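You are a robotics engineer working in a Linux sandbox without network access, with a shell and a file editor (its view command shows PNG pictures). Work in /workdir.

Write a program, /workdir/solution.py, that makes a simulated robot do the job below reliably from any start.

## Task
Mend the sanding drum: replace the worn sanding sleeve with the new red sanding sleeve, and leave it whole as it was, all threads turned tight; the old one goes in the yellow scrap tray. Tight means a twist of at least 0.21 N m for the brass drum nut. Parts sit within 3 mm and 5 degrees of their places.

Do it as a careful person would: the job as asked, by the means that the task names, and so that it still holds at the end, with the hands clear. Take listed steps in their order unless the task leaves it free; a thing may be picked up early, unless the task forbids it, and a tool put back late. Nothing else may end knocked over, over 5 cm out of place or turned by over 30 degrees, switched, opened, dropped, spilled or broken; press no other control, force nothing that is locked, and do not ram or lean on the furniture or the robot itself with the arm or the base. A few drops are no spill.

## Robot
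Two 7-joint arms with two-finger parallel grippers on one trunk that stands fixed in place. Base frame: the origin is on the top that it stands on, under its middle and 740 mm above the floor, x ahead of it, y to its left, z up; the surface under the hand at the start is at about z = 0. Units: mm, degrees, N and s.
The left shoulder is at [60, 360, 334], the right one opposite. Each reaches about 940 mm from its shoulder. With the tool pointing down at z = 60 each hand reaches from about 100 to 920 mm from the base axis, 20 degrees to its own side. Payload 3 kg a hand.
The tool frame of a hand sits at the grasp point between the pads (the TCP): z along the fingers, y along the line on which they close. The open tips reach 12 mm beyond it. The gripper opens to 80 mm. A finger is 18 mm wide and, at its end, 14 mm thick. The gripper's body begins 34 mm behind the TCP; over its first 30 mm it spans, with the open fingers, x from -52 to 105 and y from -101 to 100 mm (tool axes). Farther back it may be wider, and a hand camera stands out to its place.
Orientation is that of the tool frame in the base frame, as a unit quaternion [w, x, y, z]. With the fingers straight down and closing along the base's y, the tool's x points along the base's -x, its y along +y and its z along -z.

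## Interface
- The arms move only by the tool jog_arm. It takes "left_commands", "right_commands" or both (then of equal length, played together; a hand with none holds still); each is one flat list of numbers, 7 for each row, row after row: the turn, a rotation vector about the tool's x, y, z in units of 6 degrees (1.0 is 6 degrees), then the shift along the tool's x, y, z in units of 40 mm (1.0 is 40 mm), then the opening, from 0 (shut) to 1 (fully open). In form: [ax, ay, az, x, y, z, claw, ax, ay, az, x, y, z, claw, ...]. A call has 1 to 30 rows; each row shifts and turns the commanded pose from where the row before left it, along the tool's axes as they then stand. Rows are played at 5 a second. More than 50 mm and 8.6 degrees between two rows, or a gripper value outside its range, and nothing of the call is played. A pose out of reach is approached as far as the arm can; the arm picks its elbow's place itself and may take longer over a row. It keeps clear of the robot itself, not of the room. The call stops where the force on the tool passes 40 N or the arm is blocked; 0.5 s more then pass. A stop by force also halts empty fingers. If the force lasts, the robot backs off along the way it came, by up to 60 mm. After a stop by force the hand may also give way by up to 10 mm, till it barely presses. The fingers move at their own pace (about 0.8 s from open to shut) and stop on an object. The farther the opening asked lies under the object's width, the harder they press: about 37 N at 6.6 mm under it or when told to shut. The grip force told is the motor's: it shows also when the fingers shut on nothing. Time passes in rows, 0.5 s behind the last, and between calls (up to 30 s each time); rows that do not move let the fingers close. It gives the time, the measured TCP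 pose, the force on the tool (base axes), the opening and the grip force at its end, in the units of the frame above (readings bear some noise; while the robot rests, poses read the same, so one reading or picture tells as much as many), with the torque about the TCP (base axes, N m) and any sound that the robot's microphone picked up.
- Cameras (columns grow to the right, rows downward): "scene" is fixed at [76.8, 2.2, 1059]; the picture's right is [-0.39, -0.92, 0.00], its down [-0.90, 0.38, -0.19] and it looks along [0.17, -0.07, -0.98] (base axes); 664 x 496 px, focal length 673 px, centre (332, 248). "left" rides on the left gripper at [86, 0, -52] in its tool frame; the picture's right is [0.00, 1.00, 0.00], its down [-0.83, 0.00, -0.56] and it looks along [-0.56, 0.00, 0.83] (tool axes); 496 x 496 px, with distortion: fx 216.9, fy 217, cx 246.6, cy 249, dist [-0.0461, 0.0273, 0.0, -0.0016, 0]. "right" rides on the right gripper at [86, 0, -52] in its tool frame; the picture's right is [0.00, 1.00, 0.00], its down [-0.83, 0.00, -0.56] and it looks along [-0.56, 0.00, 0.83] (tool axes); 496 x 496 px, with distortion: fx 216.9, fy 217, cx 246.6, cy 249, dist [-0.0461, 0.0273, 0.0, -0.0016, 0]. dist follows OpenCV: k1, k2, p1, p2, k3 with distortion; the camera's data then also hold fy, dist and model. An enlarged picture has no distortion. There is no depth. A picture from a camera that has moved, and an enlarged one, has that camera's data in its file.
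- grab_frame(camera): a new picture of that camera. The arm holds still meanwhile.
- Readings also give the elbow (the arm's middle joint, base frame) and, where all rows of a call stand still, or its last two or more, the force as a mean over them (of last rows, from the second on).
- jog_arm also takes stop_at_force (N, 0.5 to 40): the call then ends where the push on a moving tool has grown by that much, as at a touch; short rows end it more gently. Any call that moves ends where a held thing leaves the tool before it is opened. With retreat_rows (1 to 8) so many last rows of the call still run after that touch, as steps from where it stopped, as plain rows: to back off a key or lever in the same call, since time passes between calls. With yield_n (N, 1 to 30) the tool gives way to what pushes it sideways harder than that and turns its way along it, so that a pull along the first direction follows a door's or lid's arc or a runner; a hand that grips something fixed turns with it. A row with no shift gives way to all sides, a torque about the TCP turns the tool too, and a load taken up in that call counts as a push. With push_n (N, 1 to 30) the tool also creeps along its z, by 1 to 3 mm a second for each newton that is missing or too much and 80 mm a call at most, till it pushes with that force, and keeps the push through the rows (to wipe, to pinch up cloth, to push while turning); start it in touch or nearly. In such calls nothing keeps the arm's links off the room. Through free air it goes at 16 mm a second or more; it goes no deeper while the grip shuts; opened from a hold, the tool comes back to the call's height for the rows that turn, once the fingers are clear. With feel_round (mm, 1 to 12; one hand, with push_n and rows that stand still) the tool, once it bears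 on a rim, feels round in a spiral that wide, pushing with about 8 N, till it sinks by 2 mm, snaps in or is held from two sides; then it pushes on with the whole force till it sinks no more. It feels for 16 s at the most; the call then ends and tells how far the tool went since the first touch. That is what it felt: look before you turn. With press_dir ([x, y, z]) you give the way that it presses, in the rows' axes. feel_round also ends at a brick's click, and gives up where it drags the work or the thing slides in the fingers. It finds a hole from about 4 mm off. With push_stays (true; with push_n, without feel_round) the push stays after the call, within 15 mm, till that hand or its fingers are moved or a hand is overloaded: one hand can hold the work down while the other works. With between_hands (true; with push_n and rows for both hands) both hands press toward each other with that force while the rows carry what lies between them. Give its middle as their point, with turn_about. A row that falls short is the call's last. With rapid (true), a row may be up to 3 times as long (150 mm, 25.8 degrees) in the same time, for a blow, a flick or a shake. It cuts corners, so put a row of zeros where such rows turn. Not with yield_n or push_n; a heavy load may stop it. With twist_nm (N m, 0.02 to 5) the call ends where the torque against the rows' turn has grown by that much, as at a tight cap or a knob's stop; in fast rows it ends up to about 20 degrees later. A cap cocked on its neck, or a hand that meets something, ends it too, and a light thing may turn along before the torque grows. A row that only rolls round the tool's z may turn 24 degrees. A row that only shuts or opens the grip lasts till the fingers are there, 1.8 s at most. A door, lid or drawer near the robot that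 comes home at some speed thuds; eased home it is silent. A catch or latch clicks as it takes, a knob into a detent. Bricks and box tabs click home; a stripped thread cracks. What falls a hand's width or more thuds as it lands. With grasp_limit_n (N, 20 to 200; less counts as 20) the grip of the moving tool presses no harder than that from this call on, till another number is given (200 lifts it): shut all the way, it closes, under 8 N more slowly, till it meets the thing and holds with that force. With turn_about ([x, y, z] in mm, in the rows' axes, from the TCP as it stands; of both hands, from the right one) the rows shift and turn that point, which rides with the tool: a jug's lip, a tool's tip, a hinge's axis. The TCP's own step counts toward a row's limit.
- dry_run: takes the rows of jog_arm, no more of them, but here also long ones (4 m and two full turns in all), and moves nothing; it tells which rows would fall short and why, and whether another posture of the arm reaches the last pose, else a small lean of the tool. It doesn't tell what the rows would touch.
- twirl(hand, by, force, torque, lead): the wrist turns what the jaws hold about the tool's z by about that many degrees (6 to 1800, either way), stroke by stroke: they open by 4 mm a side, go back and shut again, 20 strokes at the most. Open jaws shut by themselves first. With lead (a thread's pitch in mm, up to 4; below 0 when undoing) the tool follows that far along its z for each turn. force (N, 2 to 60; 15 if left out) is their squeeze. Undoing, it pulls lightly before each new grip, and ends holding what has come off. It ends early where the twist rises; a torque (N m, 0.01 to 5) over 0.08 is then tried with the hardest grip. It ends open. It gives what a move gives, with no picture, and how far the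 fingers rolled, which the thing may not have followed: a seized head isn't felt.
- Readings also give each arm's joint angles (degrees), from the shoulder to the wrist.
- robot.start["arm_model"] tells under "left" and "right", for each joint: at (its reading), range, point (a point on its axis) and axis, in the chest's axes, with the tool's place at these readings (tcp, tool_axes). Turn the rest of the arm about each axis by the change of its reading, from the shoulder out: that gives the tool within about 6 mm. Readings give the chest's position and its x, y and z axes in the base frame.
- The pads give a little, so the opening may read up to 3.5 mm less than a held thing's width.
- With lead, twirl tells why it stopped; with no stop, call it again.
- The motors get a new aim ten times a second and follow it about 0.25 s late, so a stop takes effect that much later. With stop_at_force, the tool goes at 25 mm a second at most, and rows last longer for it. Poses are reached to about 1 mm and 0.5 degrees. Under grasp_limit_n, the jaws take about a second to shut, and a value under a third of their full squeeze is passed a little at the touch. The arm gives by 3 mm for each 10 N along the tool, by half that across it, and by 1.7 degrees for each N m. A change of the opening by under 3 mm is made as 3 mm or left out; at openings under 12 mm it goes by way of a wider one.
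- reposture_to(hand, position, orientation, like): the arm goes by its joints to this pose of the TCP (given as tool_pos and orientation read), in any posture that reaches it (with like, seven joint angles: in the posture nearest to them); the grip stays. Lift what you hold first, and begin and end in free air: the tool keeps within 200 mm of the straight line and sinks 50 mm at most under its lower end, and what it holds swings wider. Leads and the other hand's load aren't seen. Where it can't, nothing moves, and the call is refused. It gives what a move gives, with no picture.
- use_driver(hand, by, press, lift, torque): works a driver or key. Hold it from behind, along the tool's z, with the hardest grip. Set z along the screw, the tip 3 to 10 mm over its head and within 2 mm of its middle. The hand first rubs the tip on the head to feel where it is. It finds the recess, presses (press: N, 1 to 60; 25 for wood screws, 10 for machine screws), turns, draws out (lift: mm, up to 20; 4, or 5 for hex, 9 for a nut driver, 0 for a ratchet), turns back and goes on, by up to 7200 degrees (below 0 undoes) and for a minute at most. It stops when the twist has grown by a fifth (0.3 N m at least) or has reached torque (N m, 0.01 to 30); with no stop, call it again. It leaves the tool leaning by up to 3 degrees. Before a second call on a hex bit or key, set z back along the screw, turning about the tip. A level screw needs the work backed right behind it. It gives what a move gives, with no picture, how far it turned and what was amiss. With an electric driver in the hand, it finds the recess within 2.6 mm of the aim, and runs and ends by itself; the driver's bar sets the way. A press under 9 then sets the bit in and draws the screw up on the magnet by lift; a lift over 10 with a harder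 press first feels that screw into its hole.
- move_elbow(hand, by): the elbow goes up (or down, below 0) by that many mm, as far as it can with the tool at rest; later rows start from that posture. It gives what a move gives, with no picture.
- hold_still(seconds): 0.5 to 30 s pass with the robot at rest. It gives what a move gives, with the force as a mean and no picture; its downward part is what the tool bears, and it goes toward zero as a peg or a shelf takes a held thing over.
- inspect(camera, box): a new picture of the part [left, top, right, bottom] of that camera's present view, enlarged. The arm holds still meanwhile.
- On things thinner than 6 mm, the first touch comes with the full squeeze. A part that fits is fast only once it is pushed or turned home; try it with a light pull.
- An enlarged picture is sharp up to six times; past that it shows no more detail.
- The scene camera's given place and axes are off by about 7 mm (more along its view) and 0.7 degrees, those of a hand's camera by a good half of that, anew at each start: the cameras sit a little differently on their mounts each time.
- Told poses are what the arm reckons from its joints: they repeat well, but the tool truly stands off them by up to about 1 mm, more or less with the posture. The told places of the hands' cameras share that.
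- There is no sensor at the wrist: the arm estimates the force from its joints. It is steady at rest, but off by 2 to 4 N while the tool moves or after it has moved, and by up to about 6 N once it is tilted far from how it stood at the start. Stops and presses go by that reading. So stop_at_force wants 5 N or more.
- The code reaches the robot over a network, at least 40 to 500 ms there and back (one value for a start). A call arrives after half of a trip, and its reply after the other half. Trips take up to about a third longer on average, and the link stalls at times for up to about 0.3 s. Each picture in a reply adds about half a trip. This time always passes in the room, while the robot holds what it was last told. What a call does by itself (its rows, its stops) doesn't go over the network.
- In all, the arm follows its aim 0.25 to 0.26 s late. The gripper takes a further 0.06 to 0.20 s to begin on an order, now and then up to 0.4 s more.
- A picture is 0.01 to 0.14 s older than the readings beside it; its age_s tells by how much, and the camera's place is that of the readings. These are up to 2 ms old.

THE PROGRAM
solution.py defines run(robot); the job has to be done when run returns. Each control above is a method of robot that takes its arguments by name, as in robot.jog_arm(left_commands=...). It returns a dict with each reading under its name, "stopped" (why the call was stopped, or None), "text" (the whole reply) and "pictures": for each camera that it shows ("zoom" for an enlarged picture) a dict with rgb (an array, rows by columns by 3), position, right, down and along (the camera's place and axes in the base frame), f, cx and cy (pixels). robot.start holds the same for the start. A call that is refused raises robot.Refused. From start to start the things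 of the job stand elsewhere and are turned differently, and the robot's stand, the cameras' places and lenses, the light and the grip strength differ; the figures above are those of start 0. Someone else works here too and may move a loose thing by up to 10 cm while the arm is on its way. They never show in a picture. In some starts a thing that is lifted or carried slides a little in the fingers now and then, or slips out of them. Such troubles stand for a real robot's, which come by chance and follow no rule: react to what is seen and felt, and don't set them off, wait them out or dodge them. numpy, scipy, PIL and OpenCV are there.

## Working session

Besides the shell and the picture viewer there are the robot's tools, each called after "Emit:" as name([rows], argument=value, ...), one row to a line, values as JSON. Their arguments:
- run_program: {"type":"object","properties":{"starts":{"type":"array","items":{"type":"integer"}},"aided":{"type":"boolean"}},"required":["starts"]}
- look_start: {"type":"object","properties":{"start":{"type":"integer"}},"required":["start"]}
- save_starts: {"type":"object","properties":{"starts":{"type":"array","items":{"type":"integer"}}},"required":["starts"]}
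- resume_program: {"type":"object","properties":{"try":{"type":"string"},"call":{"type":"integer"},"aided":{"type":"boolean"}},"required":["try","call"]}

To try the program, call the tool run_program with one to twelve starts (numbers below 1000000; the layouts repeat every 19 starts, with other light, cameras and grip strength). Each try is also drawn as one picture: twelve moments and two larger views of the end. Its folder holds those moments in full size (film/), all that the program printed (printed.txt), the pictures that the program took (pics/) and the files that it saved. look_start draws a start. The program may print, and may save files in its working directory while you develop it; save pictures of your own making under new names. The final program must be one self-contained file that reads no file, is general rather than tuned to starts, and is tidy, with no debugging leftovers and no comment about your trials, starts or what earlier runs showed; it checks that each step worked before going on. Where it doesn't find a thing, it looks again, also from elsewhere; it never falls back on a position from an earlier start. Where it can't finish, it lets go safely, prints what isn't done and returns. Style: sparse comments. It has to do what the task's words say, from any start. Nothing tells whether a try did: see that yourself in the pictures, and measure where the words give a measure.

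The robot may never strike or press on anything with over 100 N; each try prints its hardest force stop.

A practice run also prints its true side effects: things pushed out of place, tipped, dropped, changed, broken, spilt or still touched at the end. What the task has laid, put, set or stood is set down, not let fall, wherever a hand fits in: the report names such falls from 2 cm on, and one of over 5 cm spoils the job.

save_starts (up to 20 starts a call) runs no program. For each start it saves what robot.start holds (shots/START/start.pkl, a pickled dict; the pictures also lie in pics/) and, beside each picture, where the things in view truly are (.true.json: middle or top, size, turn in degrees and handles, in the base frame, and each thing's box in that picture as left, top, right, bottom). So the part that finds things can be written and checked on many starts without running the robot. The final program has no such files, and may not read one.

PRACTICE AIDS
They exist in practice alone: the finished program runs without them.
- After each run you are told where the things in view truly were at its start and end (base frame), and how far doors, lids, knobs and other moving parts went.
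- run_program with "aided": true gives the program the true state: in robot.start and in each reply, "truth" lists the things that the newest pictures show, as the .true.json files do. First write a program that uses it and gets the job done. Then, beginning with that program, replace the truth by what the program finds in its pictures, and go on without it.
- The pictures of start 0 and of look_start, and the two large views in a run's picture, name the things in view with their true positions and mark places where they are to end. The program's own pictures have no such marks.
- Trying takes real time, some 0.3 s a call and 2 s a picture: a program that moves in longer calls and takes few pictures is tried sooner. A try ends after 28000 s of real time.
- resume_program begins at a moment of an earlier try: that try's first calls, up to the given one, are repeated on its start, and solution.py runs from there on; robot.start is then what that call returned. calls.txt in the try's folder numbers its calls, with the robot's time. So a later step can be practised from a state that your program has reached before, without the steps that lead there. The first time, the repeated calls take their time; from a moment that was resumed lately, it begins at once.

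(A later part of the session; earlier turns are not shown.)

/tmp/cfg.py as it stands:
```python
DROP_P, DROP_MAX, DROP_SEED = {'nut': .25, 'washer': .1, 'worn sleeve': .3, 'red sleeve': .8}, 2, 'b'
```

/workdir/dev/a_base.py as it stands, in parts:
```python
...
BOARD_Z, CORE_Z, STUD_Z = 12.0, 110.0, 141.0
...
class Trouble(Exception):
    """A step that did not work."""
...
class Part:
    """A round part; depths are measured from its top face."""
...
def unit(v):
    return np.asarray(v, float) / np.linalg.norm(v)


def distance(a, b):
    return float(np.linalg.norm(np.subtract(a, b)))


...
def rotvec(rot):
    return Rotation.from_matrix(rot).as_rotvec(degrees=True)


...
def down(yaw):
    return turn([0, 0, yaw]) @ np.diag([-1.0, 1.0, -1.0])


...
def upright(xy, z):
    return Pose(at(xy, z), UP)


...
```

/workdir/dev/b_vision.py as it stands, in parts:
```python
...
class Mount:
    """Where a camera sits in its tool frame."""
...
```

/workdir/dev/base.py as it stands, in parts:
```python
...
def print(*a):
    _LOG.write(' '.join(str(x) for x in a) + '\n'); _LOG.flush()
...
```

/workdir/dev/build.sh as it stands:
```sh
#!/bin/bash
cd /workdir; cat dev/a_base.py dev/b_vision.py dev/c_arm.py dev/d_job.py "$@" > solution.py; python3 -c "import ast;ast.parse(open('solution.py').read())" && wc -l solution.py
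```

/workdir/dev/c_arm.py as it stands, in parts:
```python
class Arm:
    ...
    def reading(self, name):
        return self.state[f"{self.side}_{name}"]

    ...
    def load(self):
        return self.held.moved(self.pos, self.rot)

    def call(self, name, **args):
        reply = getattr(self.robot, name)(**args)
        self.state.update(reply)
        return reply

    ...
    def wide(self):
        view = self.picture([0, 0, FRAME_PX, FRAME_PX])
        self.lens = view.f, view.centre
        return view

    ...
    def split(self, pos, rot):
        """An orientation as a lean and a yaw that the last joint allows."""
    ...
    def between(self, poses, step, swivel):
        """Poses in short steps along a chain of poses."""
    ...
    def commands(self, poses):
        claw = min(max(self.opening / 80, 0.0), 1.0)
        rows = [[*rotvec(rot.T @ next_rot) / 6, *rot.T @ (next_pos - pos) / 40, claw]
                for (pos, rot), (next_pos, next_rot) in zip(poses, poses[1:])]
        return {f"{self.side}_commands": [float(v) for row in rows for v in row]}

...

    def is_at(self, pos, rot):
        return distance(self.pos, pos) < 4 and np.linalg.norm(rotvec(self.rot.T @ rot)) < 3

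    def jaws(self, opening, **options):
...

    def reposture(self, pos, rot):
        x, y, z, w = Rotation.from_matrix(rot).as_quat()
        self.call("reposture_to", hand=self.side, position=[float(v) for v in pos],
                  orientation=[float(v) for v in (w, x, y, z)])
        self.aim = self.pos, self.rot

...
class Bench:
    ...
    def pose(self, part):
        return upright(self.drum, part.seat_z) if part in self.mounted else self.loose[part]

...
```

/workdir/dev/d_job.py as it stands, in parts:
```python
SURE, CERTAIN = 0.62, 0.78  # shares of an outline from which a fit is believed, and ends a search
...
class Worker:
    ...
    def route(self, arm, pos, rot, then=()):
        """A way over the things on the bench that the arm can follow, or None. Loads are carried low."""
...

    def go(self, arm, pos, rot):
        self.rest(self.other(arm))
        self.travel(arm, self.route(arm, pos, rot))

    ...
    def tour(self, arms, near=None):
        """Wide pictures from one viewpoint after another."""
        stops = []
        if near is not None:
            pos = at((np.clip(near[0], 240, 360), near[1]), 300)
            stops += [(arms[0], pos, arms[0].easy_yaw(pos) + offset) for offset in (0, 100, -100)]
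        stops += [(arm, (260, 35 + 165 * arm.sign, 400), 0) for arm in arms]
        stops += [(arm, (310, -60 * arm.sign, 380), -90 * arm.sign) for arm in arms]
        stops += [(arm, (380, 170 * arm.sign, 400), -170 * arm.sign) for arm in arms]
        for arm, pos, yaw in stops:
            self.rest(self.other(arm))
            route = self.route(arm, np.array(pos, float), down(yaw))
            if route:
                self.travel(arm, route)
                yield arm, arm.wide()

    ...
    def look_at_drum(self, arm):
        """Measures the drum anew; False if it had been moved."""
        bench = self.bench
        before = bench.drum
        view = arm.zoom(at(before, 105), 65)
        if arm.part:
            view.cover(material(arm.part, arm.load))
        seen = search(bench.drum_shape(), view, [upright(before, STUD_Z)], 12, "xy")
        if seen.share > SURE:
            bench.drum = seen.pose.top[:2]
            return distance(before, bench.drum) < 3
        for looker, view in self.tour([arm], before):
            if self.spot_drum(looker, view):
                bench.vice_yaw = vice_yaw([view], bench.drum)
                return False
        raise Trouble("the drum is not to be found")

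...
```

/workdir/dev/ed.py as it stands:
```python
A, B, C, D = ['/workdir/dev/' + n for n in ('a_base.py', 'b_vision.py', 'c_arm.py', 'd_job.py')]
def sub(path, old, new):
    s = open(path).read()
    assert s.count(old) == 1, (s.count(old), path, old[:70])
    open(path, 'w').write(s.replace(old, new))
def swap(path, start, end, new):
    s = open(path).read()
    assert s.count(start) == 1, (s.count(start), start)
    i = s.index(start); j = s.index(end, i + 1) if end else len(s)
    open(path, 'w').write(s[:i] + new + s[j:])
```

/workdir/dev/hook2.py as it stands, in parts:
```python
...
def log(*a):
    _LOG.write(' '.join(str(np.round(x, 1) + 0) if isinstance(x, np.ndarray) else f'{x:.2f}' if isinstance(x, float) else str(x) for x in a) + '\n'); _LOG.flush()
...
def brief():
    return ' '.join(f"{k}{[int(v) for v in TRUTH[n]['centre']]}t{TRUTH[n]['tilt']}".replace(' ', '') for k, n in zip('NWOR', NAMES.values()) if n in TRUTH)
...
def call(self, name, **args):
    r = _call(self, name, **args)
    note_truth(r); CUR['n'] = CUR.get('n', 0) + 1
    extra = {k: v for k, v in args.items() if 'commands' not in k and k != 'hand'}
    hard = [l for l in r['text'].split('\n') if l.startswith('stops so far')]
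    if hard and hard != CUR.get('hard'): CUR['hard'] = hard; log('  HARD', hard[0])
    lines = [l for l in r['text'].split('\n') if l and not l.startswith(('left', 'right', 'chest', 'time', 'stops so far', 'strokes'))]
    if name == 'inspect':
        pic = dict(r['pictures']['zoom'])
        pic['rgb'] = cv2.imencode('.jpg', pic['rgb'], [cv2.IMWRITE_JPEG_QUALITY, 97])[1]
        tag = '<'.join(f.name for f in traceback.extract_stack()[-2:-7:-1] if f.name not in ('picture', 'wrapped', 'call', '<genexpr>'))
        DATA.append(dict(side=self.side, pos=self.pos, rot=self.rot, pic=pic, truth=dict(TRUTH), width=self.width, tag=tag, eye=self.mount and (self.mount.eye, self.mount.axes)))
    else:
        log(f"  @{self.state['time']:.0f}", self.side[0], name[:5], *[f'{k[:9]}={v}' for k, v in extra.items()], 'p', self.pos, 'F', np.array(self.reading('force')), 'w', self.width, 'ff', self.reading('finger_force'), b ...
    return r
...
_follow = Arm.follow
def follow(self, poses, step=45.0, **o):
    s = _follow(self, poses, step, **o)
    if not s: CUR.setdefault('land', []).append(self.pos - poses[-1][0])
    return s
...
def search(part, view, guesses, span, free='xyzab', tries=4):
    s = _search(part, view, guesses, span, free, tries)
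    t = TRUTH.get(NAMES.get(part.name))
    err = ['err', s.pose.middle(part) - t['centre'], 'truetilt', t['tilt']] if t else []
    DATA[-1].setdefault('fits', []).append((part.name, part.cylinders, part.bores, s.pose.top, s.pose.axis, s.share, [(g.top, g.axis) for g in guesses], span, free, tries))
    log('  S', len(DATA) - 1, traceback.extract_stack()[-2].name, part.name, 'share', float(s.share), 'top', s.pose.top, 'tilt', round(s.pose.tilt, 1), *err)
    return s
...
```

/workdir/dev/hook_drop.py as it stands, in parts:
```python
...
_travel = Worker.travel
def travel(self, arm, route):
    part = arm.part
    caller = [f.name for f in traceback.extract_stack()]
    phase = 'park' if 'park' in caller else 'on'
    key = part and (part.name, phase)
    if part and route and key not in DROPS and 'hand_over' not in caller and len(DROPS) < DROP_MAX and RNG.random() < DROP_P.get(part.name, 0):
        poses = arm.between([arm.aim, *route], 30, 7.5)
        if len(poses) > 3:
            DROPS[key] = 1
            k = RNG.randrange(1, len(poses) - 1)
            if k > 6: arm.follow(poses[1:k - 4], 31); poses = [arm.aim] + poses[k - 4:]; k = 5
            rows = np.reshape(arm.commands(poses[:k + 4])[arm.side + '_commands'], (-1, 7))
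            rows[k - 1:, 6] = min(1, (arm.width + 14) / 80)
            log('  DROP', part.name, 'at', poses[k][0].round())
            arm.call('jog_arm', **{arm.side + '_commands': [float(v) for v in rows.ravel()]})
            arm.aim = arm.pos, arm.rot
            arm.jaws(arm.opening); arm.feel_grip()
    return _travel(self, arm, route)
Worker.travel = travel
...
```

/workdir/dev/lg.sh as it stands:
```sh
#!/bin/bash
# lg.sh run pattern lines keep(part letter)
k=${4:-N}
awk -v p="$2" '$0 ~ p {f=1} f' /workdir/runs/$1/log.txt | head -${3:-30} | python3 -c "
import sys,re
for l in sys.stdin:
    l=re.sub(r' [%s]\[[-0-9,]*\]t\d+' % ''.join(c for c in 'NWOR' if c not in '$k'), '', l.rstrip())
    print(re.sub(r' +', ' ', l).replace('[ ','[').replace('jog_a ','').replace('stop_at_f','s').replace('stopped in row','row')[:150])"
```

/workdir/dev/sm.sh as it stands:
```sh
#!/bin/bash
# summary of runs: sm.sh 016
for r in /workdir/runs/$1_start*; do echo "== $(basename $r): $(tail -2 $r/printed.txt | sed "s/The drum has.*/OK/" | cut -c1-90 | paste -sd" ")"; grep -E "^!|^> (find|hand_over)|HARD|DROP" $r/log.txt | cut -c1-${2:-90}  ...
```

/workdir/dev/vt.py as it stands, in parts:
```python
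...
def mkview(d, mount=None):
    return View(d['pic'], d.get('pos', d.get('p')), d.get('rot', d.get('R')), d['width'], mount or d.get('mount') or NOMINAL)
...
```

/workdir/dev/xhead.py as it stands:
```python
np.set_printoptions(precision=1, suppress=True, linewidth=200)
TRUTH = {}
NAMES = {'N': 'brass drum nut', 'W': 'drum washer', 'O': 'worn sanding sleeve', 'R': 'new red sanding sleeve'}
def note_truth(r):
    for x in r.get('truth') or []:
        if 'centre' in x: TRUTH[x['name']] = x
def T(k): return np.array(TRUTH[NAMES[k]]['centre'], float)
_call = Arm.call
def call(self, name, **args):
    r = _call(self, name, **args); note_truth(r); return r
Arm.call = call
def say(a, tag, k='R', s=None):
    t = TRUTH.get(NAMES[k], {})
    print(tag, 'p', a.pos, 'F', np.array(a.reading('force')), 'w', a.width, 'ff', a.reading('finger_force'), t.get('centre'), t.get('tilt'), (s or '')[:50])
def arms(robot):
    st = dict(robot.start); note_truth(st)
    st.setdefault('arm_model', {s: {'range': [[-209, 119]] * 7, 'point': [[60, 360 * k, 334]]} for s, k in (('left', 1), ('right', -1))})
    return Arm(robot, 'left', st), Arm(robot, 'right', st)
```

```bash
cd /workdir; dev/lg.sh 024_start18 "> hand_over" 46 N | sed 's/head pan.*\]//'
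```

```text
> hand_over left n 149 dry 35
 @458 l p [420.5 1.2 174.8] F [-1.9 0.1 -0.2] w 28.50 ff 34.50 N[420,-4,170]t90 
 @459 l p [420.9 0.6 309.6] F [-2.4 0.7 -0.6] w 28.50 ff 35.10 N[421,-5,304]t90 
 @466 r p [429.4 -151.6 322.5] F [-3. -2.1 1.5] w 50.90 ff 0.10 N[421,-5,305]t90 
 @469 r p [420.1 -100.4 303.9] F [-4. -1.1 -0.1] w 50.90 ff 0.00 N[420,-5,305]t90 
 S 50 check_grip nut share 0.98 top [420.3 -13.3 304.9] tilt 89.40 err [0.3 0.2 -0.2] truetilt 90
 HARD stops so far: 1
 @471 r p [419.4 -65. 303.9] F [-3.2 -0.7 -0.5] w 50.90 ff 0.00 N[420,-5,305]t90 the right forearm leant on something, up to 22 N|head pan, tilt: [-2.
 HARD stops so far: 2
 @472 r s=8 p [420.8 -61.3 304.5] F [-3.5 -2.2 2.6] w 50.90 ff 0.00 N[420,-5,305]t90 the right forearm leant on something, up to 37 N|head pan, tilt: 
 HARD stops so far: 3
 @473 r s=10 p [421.4 -59.1 304.9] F [-4.1 -1.4 1.1] w 50.90 ff 0.10 N[420,-5,305]t90 the right forearm leant on something, up to 40 N|head pan, tilt:
 @474 r p [421.4 -59.1 304.9] F [-4. -1. 0.8] w 66.90 ff 0.10 N[420,-5,304]t90 the right forearm leant on something, up to 7 N|head pan, tilt: [-2.6, 
 HARD stops so far: 4
 @475 r p [421.7 -67.3 304.4] F [-2.7 -1.5 1.8] w 66.90 ff 0.10 N[420,-5,305]t90 the right forearm leant on something, up to 24 N|head pan, tilt: [-2.
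 @476 r p [421.5 -112. 305.5] F [-2.4 -0.4 0.8] w 66.90 ff 0.00 N[420,-5,304]t90 the right forearm leant on something, up to 14 N|head pan, tilt: [-2.
 @482 r p [460.9 -312.1 382.3] F [-1.4 1.6 -0.7] w 66.90 ff 0.00 N[421,-5,304]t90 |hardest press of base, trunk or arm so 
 @485 r p [470.7 -360.5 400.4] F [-0.6 2.5 0.4] w 66.90 ff 0.10 N[421,-5,304]t90 |hardest press of base, trunk or arm so f
! hand_over Trouble the nut could not be passed to the other hand
> set_down left n 162 dry 46
 S 51 check_grip nut share 0.98 top [420.5 -13.5 304.4] tilt 89.40 err [-0.5 0. 0.3] truetilt 90
! set_down Trouble there is no room to set the nut down
 @492 l p [309.6 -0.1 190.1] F [-1.7 0.3 -1.4] w 28.50 ff 35.10 N[314,0,184]t158 |hardest press of base, trunk or arm so f
 @499 l p [468.9 360.2 261.2] F [-0.3 0. -2.4] w 28.50 ff 34.90 N[473,360,255]t172 |hardest press of base, trunk or arm so
 @501 l p [469.1 359.8 401. ] F [0.5 -0.3 -0.3] w 28.50 ff 35.00 N[473,360,395]t172 |hardest press of base, trunk or arm s
> set_down left n 166 dry 47
 S 52 check_grip nut share 0.97 top [472.6 359.9 386.4] tilt 171.80 err [0.8 0. -0.2] truetilt 172
 @510 l p [394.6 83.3 93.1] F [0.4 3.1 -0.8] w 28.50 ff 34.60 N[391,80,87]t171 |hardest press of base, trunk or arm so far
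 @513 l p [352.2 -77. 80.9] F [2.1 -0.3 0. ] w 28.50 ff 34.80 N[348,-74,75]t180 |hardest press of base, trunk or arm so fa
 S 53 check_grip nut share 0.98 top [347.6 -74.6 67.1] tilt 179.90 err [0.6 -0.6 0.6] truetilt 180
 @517 l s=6 p [352.3 -77. 30. ] F [0.5 0.1 -0.7] w 28.50 ff 35.00 N[348,-74,24]t180 |hardest press of base, trunk or arm s
 @519 l s=6 p [352.5 -77.5 26. ] F [1. 0. 0.4] w 28.50 ff 35.00 N[348,-75,21]t180 |hardest press of base, trunk or arm so 
 S 54 check_grip nut share 0.99 top [348. -75.1 12.3] tilt 179.80 err [0. -0.2 -0.2] truetilt 180
 @520 l p [352.4 -77.6 25.9] F [0.8 -0.3 0. ] w 44.50 ff 0.10 N[348,-75,21]t180 |hardest press of base, trunk or arm so fa
 @521 l p [357.4 -79.6 70.4] F [-0.5 -1.1 -1. ] w 44.50 ff 0.00 N[348,-75,21]t180 |hardest press of base, trunk or arm so 
 S 55 look nut share 0.93 top [348.2 -75. 12.5] tilt 179.50 err [0.2 -0.1 0. ] truetilt 180
> plan_grasp nut n 176 dry 48
 PLAN left lean/yaw [0. 0. 0.] -210.00 axis [0. 0. -1.] depth 3.50 open 51.20 route 3
 @524 l p [347. -74.4 70.5] F [0.4 -0.7 -0.3] w 51.50 ff 0.00 N[348,-75,21]t180 |hardest press of base, trunk or arm so fa
 S 56 look nut share 0.87 top [348. -75.4 12.8] tilt 179.50 err [0.1 -0.4 0.3] truetilt 180
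 @525 l p [347.6 -75.7 61.7] F [0.2 -0.1 -0.4] w 51.50 ff 0.00 N[348,-75,21]t180 |hardest press of base, trunk or arm so f
 @528 l s=8 p [347.7 -75.7 25.5] F [0.6 0.8 1.6] w 51.50 ff 0.00 N[348,-75,21]t180 |hardest press of base, trunk or arm so
 @530 l grasp_lim=200 p [347.7 -75.6 25.6] F [0.5 0.9 1.5] w 28.50 ff 35.10 N[348,-76,21]t180 |hardest press of base, trun
> lift left n 181 dry 49
 @531 l s=20 p [347.8 -75.2 51. ] F [0. -0.6 -2.8] w 28.50 ff 34.50 N[348,-75,46]t180 |hardest press of base, trunk or arm
> install left n 182 dry 49
```

```bash
cd /workdir; grep -l "leant on" runs/*/log.txt; awk '$2>=628 && $2<=643' runs/024_start11/calls.txt; awk '$2>=455 && $2<=474' runs/024_start18/calls.txt; dev/lg.sh 024_start11 "@5[5-9][0-9] " 70 W | grep -v "^ S" | cut -c1-90 | tail -42 | grep -E "PLAN|^>|@6[0-4]" | head -24
```

```text
runs/024_start11/log.txt
runs/024_start18/log.txt
276 628.2 s jog_arm
277 629.6 s jog_arm
278 630.9 s jog_arm
279 631.2 s dry_run
280 633.9 s jog_arm
281 634.2 s inspect
282 634.9 s dry_run
283 638.9 s jog_arm
284 639.9 s jog_arm
285 641.9 s reposture_to
286 642.1 s dry_run
195 457.5 s jog_arm
196 459.1 s jog_arm
197 466.3 s jog_arm
198 469.1 s jog_arm
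199 469.2 s inspect
200 470.6 s jog_arm
201 471.8 s jog_arm
202 472.9 s jog_arm
203 473.9 s jog_arm
 @602 r p [337. 81. 185.3] F [1.6 0.1 1.1] w 74.50 ff 0.20 W[240,70,18]t0
> transfer washer n 189 dry 71
> plan_grasp washer n 189 dry 71
 PLAN right lean/yaw [0. 0. 0.] 150.00 axis [0. 0. -1.] depth -3.80 open 43.00 route 6
 @608 r p [240.3 69.8 72.3] F [2.1 0.2 1.8] w 44.40 ff 0.10 W[240,70,18]t0
 @609 r p [240.6 70.2 63.5] F [0.7 0.2 1.1] w 44.40 ff 0.00 W[240,70,18]t0
 @612 r s=8 p [240.6 70.1 27.4] F [0.9 0.5 0.9] w 44.40 ff 0.10 W[240,70,18]t0
 @614 r grasp_lim=200 p [240.5 70.1 27.6] F [0.9 0.6 0.9] w 19.90 ff 44.20 W[240,70,18]t0
> lift right n 194 dry 72
 @616 r s=20 p [240.3 70.3 53.2] F [0.5 1.2 -0.1] w 19.90 ff 44.20 W[240,71,44]t0
> install right n 195 dry 72
> line_up right n 196 dry 72
 @619 r p [337.1 79.7 178.9] F [0. 0.5 1.8] w 19.90 ff 44.10 W[337,80,169]t1
 @621 r p [337. 79.5 173.8] F [1.1 0.8 2.4] w 19.90 ff 44.00 W[337,80,164]t0
 @625 r s=7 p [336.9 79.7 149.3] F [1.4 1.3 1. ] w 19.90 ff 43.80 W[337,80,140]t0
 @628 r s=8 p [337.5 80. 126.6] F [2. 0.8 2.7] w 19.90 ff 43.90 W[337,80,117]t0 row 9 (rig
 @630 r p [337.5 80. 126.5] F [2. 0.5 2.3] w 42.00 ff 0.10 W[337,80,117]t0
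 @631 r p [337. 80.1 172. ] F [2.9 -1.1 1. ] w 42.00 ff 0.00 W[337,80,117]t0
 @634 r p [335.6 80. 184.6] F [2.3 -0.4 0. ] w 42.00 ff 0.10 W[337,80,117]t0
> transfer nut n 207 dry 74
> plan_grasp nut n 207 dry 74
 @639 r p [401.6 -144.2 294.2] F [2.2 -0.5 0.5] w 42.00 ff 0.00 W[337,80,117]t0 the right 
 @640 r s=15 p [402. -143.3 295. ] F [1.5 -1.7 1.1] w 42.00 ff 0.00 W[337,80,117]t0 hardes
 @642 r repos position=[470.0, -360.0, 400.0] orientati=[0.0, 0.0, 1.0, 0.0] p [469.9 -360
```

View /workdir/runs/024_start11/film.png

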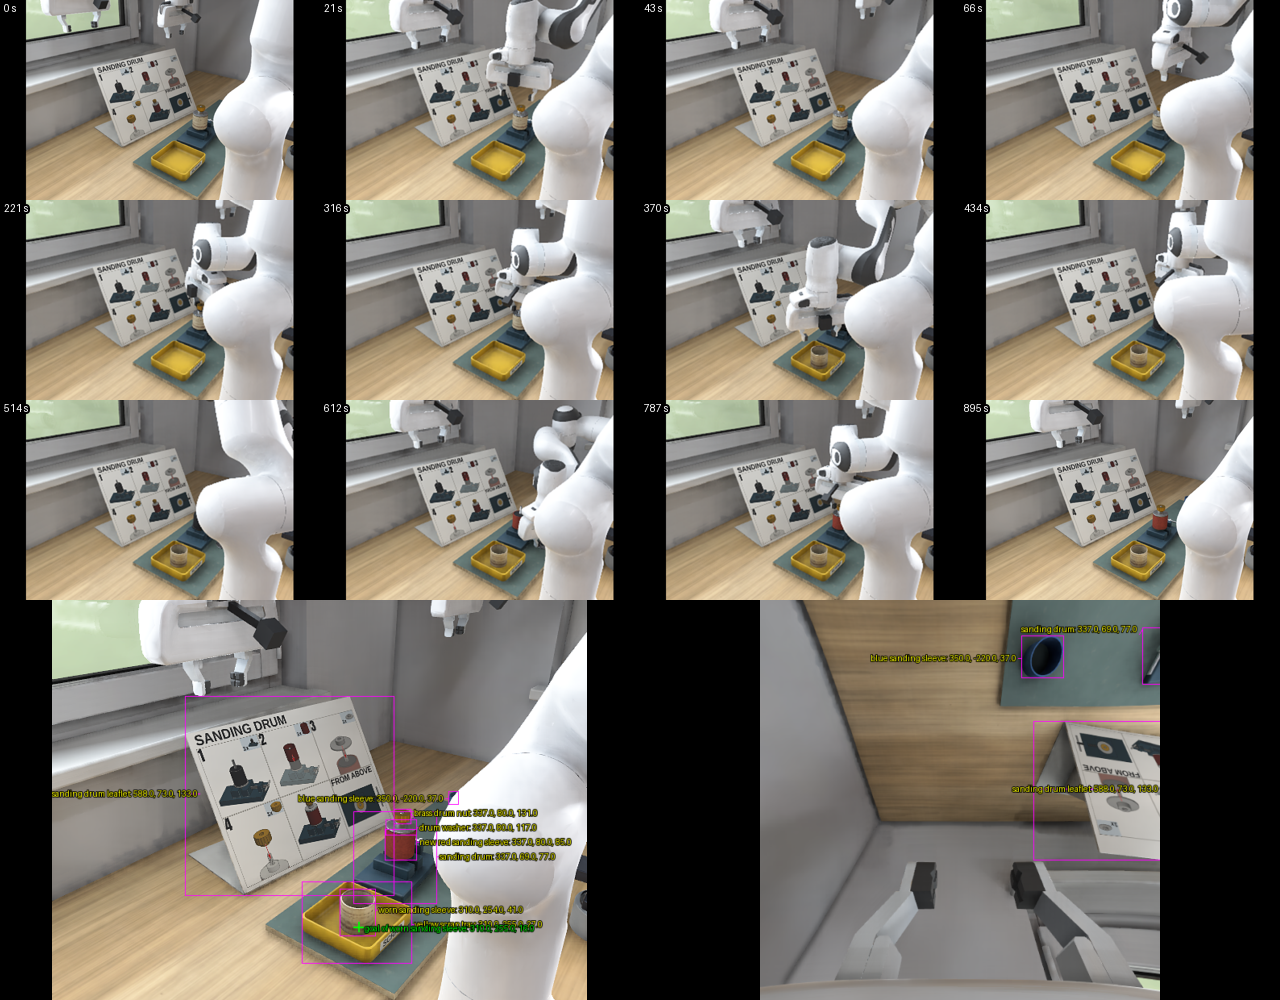

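```bash
cd /workdir; cat > dev/e15.py <<'E'
def run(robot):
    L, R = arms(robot)
    def tell(tag):
        print(tag, 'R p', R.pos, 'elbow', np.array(R.reading('elbow')), 'q', np.array(R.reading('joint angles')).round())
    tell('start'); print('L', np.array(L.reading('elbow')), np.array(L.reading('joint angles')).round())
    pos, rot = np.array([470., -360, 400]), down(0)
    poses = R.between([R.aim, (pos, rot)], 45, 7.5)
    for k in range(1, len(poses), 2):
        r = R.call('jog_arm', **R.commands(poses[k - 1:k + 2])); tell(k)
        if 'leant' in r['text'] or r['stopped']:
            print([l for l in r['text'].split('\n') if not l.startswith(('left', 'right_', 'chest'))]); break
    r = R.call('move_elbow', hand='right', by=200); tell('raised'); print([l for l in r['text'].split('\n') if not l.startswith(('left', 'right_', 'chest'))])
    robot.grab_frame(camera='scene')
E
cat dev/a_base.py dev/b_vision.py dev/c_arm.py dev/xhead.py dev/e15.py > solution.py
```

```text
(no output)
```

Emit:
resume_program(try="024_start11", call=281)

```text
start 11: the program ran to its end; ended at 643 s after 6 calls; force stops 0; side effects: none; picture: runs/025_start11/film.png
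truly, at the start (base frame, mm): sanding drum middle [337.0, 69.0, 77.0], turned -86.0 degrees; drum washer middle [337.0, 80.0, 117.0], turned -86.0 degrees; brass drum nut middle [337.0, 80.0, 131.0], turned -86.0 degrees; worn sanding sleeve middle [337.0, 80.0, 85.0], turned -86.0 degrees; yellow scrap tray top [310.0, 255.0, 16.0], turned -90.0 degrees; sanding drum leaflet middle [588.0, 73.0, 133.0], turned -98.0 degrees; blue sanding sleeve middle [350.0, -220.0, 37.0], turned -90.0 degrees; sanding drum board middle [310.0, 30.0, 6.0], turned -90.0 degrees
truly, at the end (base frame, mm): sanding drum middle [337.0, 69.0, 77.0], turned -86.0 degrees; new red sanding sleeve middle [337.0, 80.0, 85.0], turned 8.0 degrees; drum washer middle [337.0, 80.0, 117.0], turned 37.0 degrees; brass drum nut middle [241.0, -236.0, 21.0], turned -175.0 degrees; worn sanding sleeve middle [310.0, 254.0, 41.0], turned -28.0 degrees; yellow scrap tray top [310.0, 255.0, 16.0], turned -90.0 degrees; blue sanding sleeve middle [350.0, -220.0, 37.0], turned -90.0 degrees; sanding drum leaflet middle [588.0, 73.0, 133.0], turned -98.0 degrees; sanding drum board middle [310.0, 30.0, 6.0], turned -90.0 degrees; yellow scrap tray middle [310.0, 255.0, 27.0], turned -90.0 degrees
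start R p [335.7  80.3 184.6] elbow [ 375.9 -399.   406.7] q [158. -78. -87. 127. -78.  84.   2.]
L [ -8.  359.2 653. ] [ -0. -27.   0. 136.   0.  71.  -0.]
1 R p [354.9  16.9 215.9] elbow [ 357.9 -463.8  418. ] q [146. -77. -81. 134. -75.  87.  12.]
3 R p [373.9 -44.7 247.2] elbow [ 327.1 -523.   427. ] q [134. -77. -75. 138. -70.  89.  20.]
5 R p [ 393.5 -107.6  278.6] elbow [ 288.  -572.9  430.9] q [123. -78. -69. 141. -66.  93.  28.]
7 R p [ 410.8 -166.4  307.8] elbow [ 246. -609.  434.] q [113. -78. -64. 141. -62.  96.  33.]
['time: 640.1', "right joints allow a turn about the tool's z of: [130.0, -240.0]", 'the right forearm leant on something, up to 52 N', 'hardest press of base, trunk or arm so far: 50 N', 'stops so far: 1', 'stopped in row 2 (right hand): the arm was blocked (forearm on something outside); the commanded pose is now the measured one']
raised R p [ 409.9 -162.9  306.2] elbow [  87.  -494.8  629.9] q [ 76. -34. -45. 146. -26.  61.   4.]
['time: 642.1', 'the right forearm leant on something, up to 26 N', 'hardest press of base, trunk or arm so far: 50 N', 'stops so far: 1']
```

```bash
cd /workdir; cat > /tmp/e.py <<'E'
exec(open('/workdir/dev/ed.py').read())
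sub(C, '''    def reposture(self, pos, rot):''', '''    def raise_elbow(self):
        """Brings a drooping elbow up again; False if it still sticks out towards the walls."""
        ahead, elbow = unit(self.pos[:2] - self.shoulder), self.reading("elbow")[:2] - self.shoulder
        if abs(ahead[0] * elbow[1] - ahead[1] * elbow[0]) > 110:
            self.call("move_elbow", hand=self.side, by=250)
            self.aim = self.pos, self.rot
        return self.sign * (self.reading("elbow")[1] - self.shoulder[1]) < 190

    def reposture(self, pos, rot):''')
sub(C, '''    def is_at(self, pos, rot):
        return distance(self.pos, pos) < 4 and np.linalg.norm(rotvec(self.rot.T @ rot)) < 3
''', '''    def is_at(self, pos, rot, slack=4):
        return distance(self.pos, pos) < slack and np.linalg.norm(rotvec(self.rot.T @ rot)) < slack
''')
swap(D, '    def travel(self', '    def go(self', '''    def travel(self, arm, route, slack=4):
        if not route:
            raise Trouble(f"the {arm.side} arm has no way to where it is needed")
        poses = arm.between([arm.aim, *route], 30 if arm.part else 45, 7.5)
        for stretch in np.array_split(range(1, len(poses)), len(poses) // 12 + 1):
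            if arm.follow([poses[i] for i in stretch], 48, 8) or not arm.raise_elbow():
                raise Trouble(f"the {arm.side} arm was held up on its way")
        if not arm.is_at(*route[-1], slack):
            raise Trouble(f"the {arm.side} arm fell short")

''')
sub(D, '''                self.travel(arm, route)
                yield arm, arm.wide()''', '''                self.travel(arm, route, slack=40)
                yield arm, arm.wide()''')
H = '/workdir/dev/hook2.py'
sub(H, "'ff', self.reading('finger_force'), brief()", "'ff', self.reading('finger_force'), 'E' + ','.join(str(int(v)) for v in self.reading('elbow')), brief()")
sub(H, "'stops so far', 'strokes'))", "'stops so far', 'strokes', 'head pan', 'hardest press'))")
sub(H, "def follow(self, poses, step=45.0, **o):\n    s = _follow(self, poses, step, **o)", "def follow(self, poses, *a, **o):\n    s = _follow(self, poses, *a, **o)")
H = '/workdir/dev/hook_drop.py'
sub(H, 'def travel(self, arm, route):', 'def travel(self, arm, route, **k0):')
sub(H, 'return _travel(self, arm, route)', 'return _travel(self, arm, route, **k0)')
E
python3 /tmp/e.py; cat > /tmp/dr.py <<'E'
exec(open('/workdir/dev/vt.py').read())
import glob
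true, false = [], []
for r in sorted(glob.glob('/workdir/runs/024_*')):
    run = r.split('/')[-1]
    for i, d in enumerate(load(run)):
        if d['tag'].startswith('zoom<look_at_drum') and d.get('fits'):
            f = d['fits'][0]; true.append((round(float(f[5]), 2), run[9:], i))
            if len(true) % 3 == 0:
                v = mkview(d, Mount(*d['eye'])); shape = Part('drum', '', f[1], f[2], STUD_Z)
                false.append(max(search(shape, v, [upright(f[3][:2] + o, STUD_Z)], 12, 'xy').share for o in ((32, 0), (-32, 0), (0, 32), (0, -32))))
print(sorted(true)[:16]); print(np.round(sorted(false)[::-1][:10], 2), len(false))
E
python3 /tmp/dr.py
```

```text
[(0.5, '11', 65), (0.54, '11', 55), (0.54, '24', 36), (0.54, '24', 44), (0.55, '24', 40), (0.55, '24', 48), (0.57, '11', 51), (0.58, '11', 43), (0.58, '11', 47), (0.63, '11', 69), (0.66, '24', 57), (0.68, '17', 37), (0.68, '18', 39), (0.71, '5', 33), (0.71, '6', 43), (0.72, '18', 61)]
[0.42 0.38 0.35 0.34 0.34 0.34 0.33 0.32 0.3  0.29] 18
```

```bash
cd /workdir; cat > /tmp/e.py <<'E'
exec(open('/workdir/dev/ed.py').read())
sub(D, '''        if seen.share > SURE:
            bench.drum = seen.pose.top[:2]
            return distance(before, bench.drum) < 3
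''', '''        unmoved = distance(before, seen.pose.top[:2]) < 3
        if seen.share > (0.4 if unmoved else SURE):
            bench.drum = seen.pose.top[:2]
            return unmoved
''')
E
python3 /tmp/e.py; dev/build.sh dev/hook2.py /tmp/cfg.py dev/hook_drop.py; cat > dev/el.py <<'E'
import re, sys, glob
for r in sorted(glob.glob(f'/workdir/runs/{sys.argv[1]}_*')):
    L = open(r + '/log.txt').read().split('\n')
    E = [(l.split()[1], *map(int, m.groups())) for l in L for m in [re.search(r' E(-?\d+),(-?\d+),(-?\d+)', l)] if m]
    print(r[-7:], 'raises', sum(' move_ ' in l for l in L), 'max out', max(abs(e[2]) for e in E), 'min z', min(e[3] for e in E), 'leant', sum('leant' in l for l in L), end=' | ')
E
```

```text
1604 solution.py
```

Emit:
run_program(starts=[18,24,11,2,3,10,12,15], aided=true)

```text
start 18: the program ran to its end; ended at 687 s after 256 calls; force stops 0; side effects: none; picture: runs/026_start18/film.png
truly, at the start (base frame, mm): sanding drum middle [268.0, 19.0, 77.0], turned -98.0 degrees; new red sanding sleeve middle [268.0, -159.0, 37.0], turned -177.0 degrees; drum washer middle [269.0, 30.0, 117.0], turned -98.0 degrees; brass drum nut middle [269.0, 30.0, 131.0], turned -98.0 degrees; worn sanding sleeve middle [269.0, 30.0, 85.0], turned -98.0 degrees; yellow scrap tray top [310.0, 205.0, 16.0], turned -90.0 degrees; sanding drum leaflet middle [577.0, -96.0, 133.0], turned -90.0 degrees; blue sanding sleeve middle [350.0, -270.0, 37.0], turned -90.0 degrees
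truly, at the end (base frame, mm): sanding drum middle [268.0, 19.0, 77.0], turned -98.0 degrees; new red sanding sleeve middle [269.0, 30.0, 85.0], turned -177.0 degrees; drum washer middle [270.0, 29.0, 117.0], turned -20.0 degrees; brass drum nut middle [269.0, 30.0, 131.0], turned -33.0 degrees; worn sanding sleeve middle [311.0, 205.0, 41.0], turned -59.0 degrees; blue sanding sleeve middle [350.0, -270.0, 37.0], turned -90.0 degrees; sanding drum leaflet middle [577.0, -96.0, 133.0], turned -90.0 degrees; yellow scrap tray middle [310.0, 205.0, 27.0], turned -90.0 degrees
The drum has its red sleeve, the nut is tight and the worn sleeve is in the tray.

start 24: the program ran to its end; ended at 717 s after 298 calls; force stops 0; side effects: none; picture: runs/026_start24/film.png
truly, at the start (base frame, mm): sanding drum middle [272.0, 34.0, 77.0], turned -87.0 degrees; new red sanding sleeve middle [273.0, -181.0, 37.0], turned -56.0 degrees; drum washer middle [271.0, 45.0, 117.0], turned -87.0 degrees; brass drum nut middle [271.0, 45.0, 131.0], turned -87.0 degrees; worn sanding sleeve middle [271.0, 45.0, 85.0], turned -87.0 degrees; yellow scrap tray top [310.0, 205.0, 16.0], turned -90.0 degrees; sanding drum leaflet middle [563.0, -17.0, 133.0], turned -88.0 degrees; yellow scrap tray middle [310.0, 205.0, 27.0], turned -90.0 degrees
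truly, at the end (base frame, mm): sanding drum middle [272.0, 34.0, 77.0], turned -87.0 degrees; new red sanding sleeve middle [272.0, 45.0, 85.0], turned -53.0 degrees; drum washer middle [271.0, 45.0, 117.0], turned -82.0 degrees; brass drum nut middle [445.0, -120.0, 9.0], turned 97.0 degrees; worn sanding sleeve middle [309.0, 205.0, 41.0], turned -51.0 degrees; yellow scrap tray top [310.0, 205.0, 16.0], turned -90.0 degrees; blue sanding sleeve middle [350.0, -270.0, 37.0], turned -90.0 degrees; yellow scrap tray middle [310.0, 205.0, 27.0], turned -90.0 degrees
Stopped: no hand can get at the nut. Not done: fit and tighten the nut, check the work.

start 11: the program ran to its end; ended at 940 s after 334 calls; force stops 1, the hardest at 40 N; side effects: none; picture: runs/026_start11/film.png
truly, at the start (base frame, mm): sanding drum middle [337.0, 69.0, 77.0], turned -86.0 degrees; drum washer middle [337.0, 80.0, 117.0], turned -86.0 degrees; brass drum nut middle [337.0, 80.0, 131.0], turned -86.0 degrees; worn sanding sleeve middle [337.0, 80.0, 85.0], turned -86.0 degrees; yellow scrap tray top [310.0, 255.0, 16.0], turned -90.0 degrees; sanding drum leaflet middle [588.0, 73.0, 133.0], turned -98.0 degrees; blue sanding sleeve middle [350.0, -220.0, 37.0], turned -90.0 degrees; sanding drum board middle [310.0, 30.0, 6.0], turned -90.0 degrees
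truly, at the end (base frame, mm): sanding drum middle [338.0, 69.0, 77.0], turned -86.0 degrees; new red sanding sleeve middle [337.0, 80.0, 85.0], turned -8.0 degrees; drum washer middle [336.0, 81.0, 117.0], turned -9.0 degrees; brass drum nut middle [337.0, 80.0, 131.0], turned -162.0 degrees; worn sanding sleeve middle [311.0, 253.0, 41.0], turned -31.0 degrees; yellow scrap tray top [310.0, 255.0, 16.0], turned -90.0 degrees; blue sanding sleeve middle [350.0, -220.0, 37.0], turned -90.0 degrees; yellow scrap tray middle [310.0, 255.0, 27.0], turned -90.0 degrees; sanding drum leaflet middle [588.0, 73.0, 133.0], turned -98.0 degrees
The drum has its red sleeve, the nut is tight and the worn sleeve is in the tray.

start 2: the program ran to its end; ended at 820 s after 395 calls; force stops 0; side effects: none; picture: runs/026_start2/film.png
truly, at the start (base frame, mm): sanding drum middle [332.0, -27.0, 77.0], turned -104.0 degrees; drum washer middle [335.0, -16.0, 117.0], turned -104.0 degrees; brass drum nut middle [335.0, -16.0, 131.0], turned -104.0 degrees; worn sanding sleeve middle [335.0, -16.0, 85.0], turned -104.0 degrees; yellow scrap tray top [310.0, 205.0, 16.0], turned -90.0 degrees; sanding drum leaflet middle [580.0, -4.0, 133.0], turned -99.0 degrees; blue sanding sleeve middle [350.0, -270.0, 37.0], turned -90.0 degrees; yellow scrap tray middle [310.0, 205.0, 27.0], turned -90.0 degrees; sanding drum board middle [310.0, -20.0, 6.0], turned -90.0 degrees
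truly, at the end (base frame, mm): sanding drum middle [332.0, -27.0, 77.0], turned -104.0 degrees; new red sanding sleeve middle [335.0, -16.0, 85.0], turned 118.0 degrees; drum washer middle [335.0, -16.0, 117.0], turned 38.0 degrees; brass drum nut middle [335.0, -16.0, 131.0], turned 172.0 degrees; worn sanding sleeve middle [309.0, 205.0, 43.0], turned 171.0 degrees; yellow scrap tray top [310.0, 205.0, 16.0], turned -90.0 degrees; blue sanding sleeve middle [350.0, -270.0, 37.0], turned -90.0 degrees; yellow scrap tray middle [310.0, 205.0, 27.0], turned -90.0 degrees
The drum has its red sleeve, the nut is tight and the worn sleeve is in the tray.

start 3: the program ran to its end; ended at 701 s after 268 calls; force stops 0; side effects: none; picture: runs/026_start3/film.png
truly, at the start (base frame, mm): sanding drum middle [320.0, -64.0, 77.0], turned -63.0 degrees; new red sanding sleeve middle [176.0, -122.0, 33.0], turned -118.0 degrees; drum washer middle [315.0, -54.0, 117.0], turned -63.0 degrees; brass drum nut middle [315.0, -54.0, 131.0], turned -63.0 degrees; worn sanding sleeve middle [315.0, -54.0, 85.0], turned -63.0 degrees; yellow scrap tray top [310.0, 205.0, 16.0], turned -90.0 degrees; sanding drum leaflet middle [566.0, 36.0, 133.0], turned -95.0 degrees; blue sanding sleeve middle [350.0, -270.0, 37.0], turned -90.0 degrees; yellow scrap tray middle [310.0, 205.0, 27.0], turned -90.0 degrees
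truly, at the end (base frame, mm): sanding drum middle [320.0, -63.0, 77.0], turned -63.0 degrees; new red sanding sleeve middle [314.0, -53.0, 85.0], turned -118.0 degrees; drum washer middle [315.0, -53.0, 117.0], turned -62.0 degrees; brass drum nut middle [315.0, -53.0, 131.0], turned -172.0 degrees; worn sanding sleeve middle [310.0, 204.0, 41.0], turned -12.0 degrees; yellow scrap tray top [310.0, 205.0, 16.0], turned -90.0 degrees; blue sanding sleeve middle [350.0, -270.0, 37.0], turned -90.0 degrees; yellow scrap tray middle [310.0, 205.0, 27.0], turned -90.0 degrees
The drum has its red sleeve, the nut is tight and the worn sleeve is in the tray.

start 10: the program ran to its end; ended at 857 s after 396 calls; force stops 0; side effects: none; picture: runs/026_start10/film.png
truly, at the start (base frame, mm): sanding drum middle [275.0, -20.0, 77.0], turned -94.0 degrees; new red sanding sleeve middle [149.0, -235.0, 37.0], turned -88.0 degrees; drum washer middle [276.0, -9.0, 117.0], turned -94.0 degrees; brass drum nut middle [276.0, -9.0, 131.0], turned -94.0 degrees; worn sanding sleeve middle [276.0, -9.0, 85.0], turned -94.0 degrees; yellow scrap tray top [260.0, 205.0, 16.0], turned -90.0 degrees; sanding drum leaflet middle [536.0, -49.0, 133.0], turned -79.0 degrees; blue sanding sleeve middle [300.0, -270.0, 37.0], turned -90.0 degrees
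truly, at the end (base frame, mm): sanding drum middle [275.0, -20.0, 77.0], turned -94.0 degrees; new red sanding sleeve middle [276.0, -8.0, 85.0], turned -87.0 degrees; drum washer middle [275.0, -9.0, 117.0], turned -122.0 degrees; brass drum nut middle [276.0, -9.0, 131.0], turned 23.0 degrees; worn sanding sleeve middle [261.0, 204.0, 41.0], turned -36.0 degrees; yellow scrap tray top [260.0, 205.0, 16.0], turned -90.0 degrees; blue sanding sleeve middle [300.0, -270.0, 37.0], turned -90.0 degrees; sanding drum leaflet middle [536.0, -49.0, 133.0], turned -79.0 degrees
The drum has its red sleeve, the nut is tight and the worn sleeve is in the tray.

start 12: the program ran to its end; ended at 530 s after 545 calls; force stops 0; side effects: none; picture: runs/026_start12/film.png
truly, at the start (base frame, mm): sanding drum middle [328.0, -40.0, 77.0], turned -42.0 degrees; new red sanding sleeve middle [174.0, -246.0, 33.0], turned 67.0 degrees; drum washer middle [320.0, -32.0, 117.0], turned -42.0 degrees; brass drum nut middle [320.0, -32.0, 131.0], turned -42.0 degrees; worn sanding sleeve middle [320.0, -32.0, 85.0], turned -42.0 degrees; yellow scrap tray top [310.0, 205.0, 16.0], turned -90.0 degrees; sanding drum leaflet middle [574.0, -66.0, 133.0], turned -96.0 degrees; blue sanding sleeve middle [350.0, -270.0, 37.0], turned -90.0 degrees; yellow scrap tray middle [310.0, 205.0, 27.0], turned -90.0 degrees
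truly, at the end (base frame, mm): sanding drum middle [328.0, -40.0, 77.0], turned -42.0 degrees; new red sanding sleeve middle [320.0, -32.0, 85.0], turned 61.0 degrees; drum washer middle [280.0, -87.0, 27.0], turned -90.0 degrees; brass drum nut middle [347.0, 88.0, 21.0], turned 110.0 degrees; worn sanding sleeve middle [311.0, 205.0, 41.0], turned 9.0 degrees; yellow scrap tray top [310.0, 205.0, 16.0], turned -90.0 degrees; blue sanding sleeve middle [350.0, -270.0, 37.0], turned -90.0 degrees; yellow scrap tray middle [310.0, 205.0, 27.0], turned -90.0 degrees; sanding drum leaflet middle [574.0, -66.0, 133.0], turned -96.0 degrees
Stopped: no hand can get at the washer. Not done: fit the washer, fit and tighten the nut, check the work.

start 15: the program ran to its end; ended at 709 s after 282 calls; force stops 0; side effects: none; picture: runs/026_start15/film.png
truly, at the start (base frame, mm): sanding drum middle [336.0, -43.0, 77.0], turned -91.0 degrees; new red sanding sleeve middle [225.0, -126.0, 37.0], turned -121.0 degrees; drum washer middle [336.0, -32.0, 117.0], turned -91.0 degrees; brass drum nut middle [336.0, -32.0, 131.0], turned -91.0 degrees; worn sanding sleeve middle [336.0, -32.0, 85.0], turned -91.0 degrees; yellow scrap tray top [308.0, 176.0, 16.0], turned -89.0 degrees; sanding drum leaflet middle [590.0, -114.0, 133.0], turned -91.0 degrees; blue sanding sleeve middle [359.0, -298.0, 37.0], turned -89.0 degrees; yellow scrap tray middle [308.0, 176.0, 27.0], turned -89.0 degrees
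truly, at the end (base frame, mm): sanding drum middle [336.0, -42.0, 77.0], turned -91.0 degrees; new red sanding sleeve middle [336.0, -31.0, 85.0], turned -74.0 degrees; drum washer middle [336.0, -32.0, 117.0], turned -66.0 degrees; brass drum nut middle [336.0, -31.0, 131.0], turned -18.0 degrees; worn sanding sleeve middle [309.0, 175.0, 41.0], turned -42.0 degrees; yellow scrap tray top [308.0, 176.0, 16.0], turned -89.0 degrees; blue sanding sleeve middle [359.0, -298.0, 37.0], turned -89.0 degrees; sanding drum leaflet middle [590.0, -114.0, 133.0], turned -91.0 degrees
The drum has its red sleeve, the nut is tight and the worn sleeve is in the tray.
```

```bash
cd /workdir; dev/sm.sh 026 100 800; python3 dev/el.py 026
```

```text
== 026_start10: OK
 DROP worn sleeve at [259. 205. 127.]; ! set_down Slipped the worn sleeve slipped out of the fingers; > find worn sleeve; DROP red sleeve at [ 148. -236. 123.]; ! line_up Slipped the red sleeve slipped out of the fingers; > find red sleeve; 
== 026_start11: OK
 DROP worn sleeve at [310. 254. 126.]; ! set_down Slipped the worn sleeve slipped out of the fingers; > find worn sleeve; DROP red sleeve at [310. -25. 129.]; ! line_up Slipped the red sleeve slipped out of the fingers; > find red sleeve; > find washer; HARD stops so far: 1, the hardest at 40 N; 
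== 026_start12: Stopped: no hand can get at the washer. Not done: fit the washer, fit and tighten the nut,
 DROP washer at [290. -74. 179.]; ! line_up Slipped the washer slipped out of the fingers; > find washer; ! plan_grasp Trouble no hand can get at the washer; ! plan_grasp Trouble no hand can get at the washer; ! plan_grasp Trouble no hand can get at the washer; ! transfer Trouble no hand can get at the washer; 
== 026_start15: OK
 DROP nut at [ 254. -219. 92.]; ! set_down Slipped the nut slipped out of the fingers; > find nut; > find red sleeve; DROP red sleeve at [285. -34. 210.]; ! line_up Slipped the red sleeve slipped out of the fingers; > find red sleeve; 
== 026_start18: OK
 DROP nut at [281. 14. 175.]; ! set_down Slipped the nut slipped out of the fingers; > find nut; DROP worn sleeve at [270. 30. 161.]; ! look_at_tray Slipped the worn sleeve slipped out of the fingers; > find worn sleeve; 
== 026_start2: OK
 DROP nut at [304. -90. 153.]; ! set_down Slipped the nut slipped out of the fingers; > find nut; DROP worn sleeve at [309. 178. 127.]; ! look_at_tray Slipped the worn sleeve slipped out of the fingers; > find worn sleeve; 
== 026_start24: Stopped: no hand can get at the nut. Not done: fit and tighten the nut, check the work.
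 DROP nut at [293. 9. 178.]; ! set_down Slipped the nut slipped out of the fingers; > find nut; DROP red sleeve at [272. -48. 152.]; ! line_up Slipped the red sleeve slipped out of the fingers; > find red sleeve; ! install Trouble the washer does not go onto the drum; ! plan_grasp Trouble no hand can get at the nut; ! plan_grasp Trouble no hand can get at the nut; ! plan_grasp Trouble no hand can get at the nut; ! transfer Trouble no hand can get at the nut; 
== 026_start3: OK
 DROP red sleeve at [ 200. -108. 130.]; ! line_up Slipped the red sleeve slipped out of the fingers; > find red sleeve; 
start10 raises 3 max out 452 min z 531 leant 0 | start11 raises 2 max out 480 min z 511 leant 0 | start12 raises 2 max out 432 min z 537 leant 0 | start15 raises 2 max out 449 min z 494 leant 0 | start18 raises 1 max out 450 min z 537 leant 0 | _start2 raises 6 max out 519 min z 435 leant 0 | start24 raises 8 max out 525 min z 457 leant 0 | _start3 raises 4 max out 453 min z 493 leant 0 | 
```

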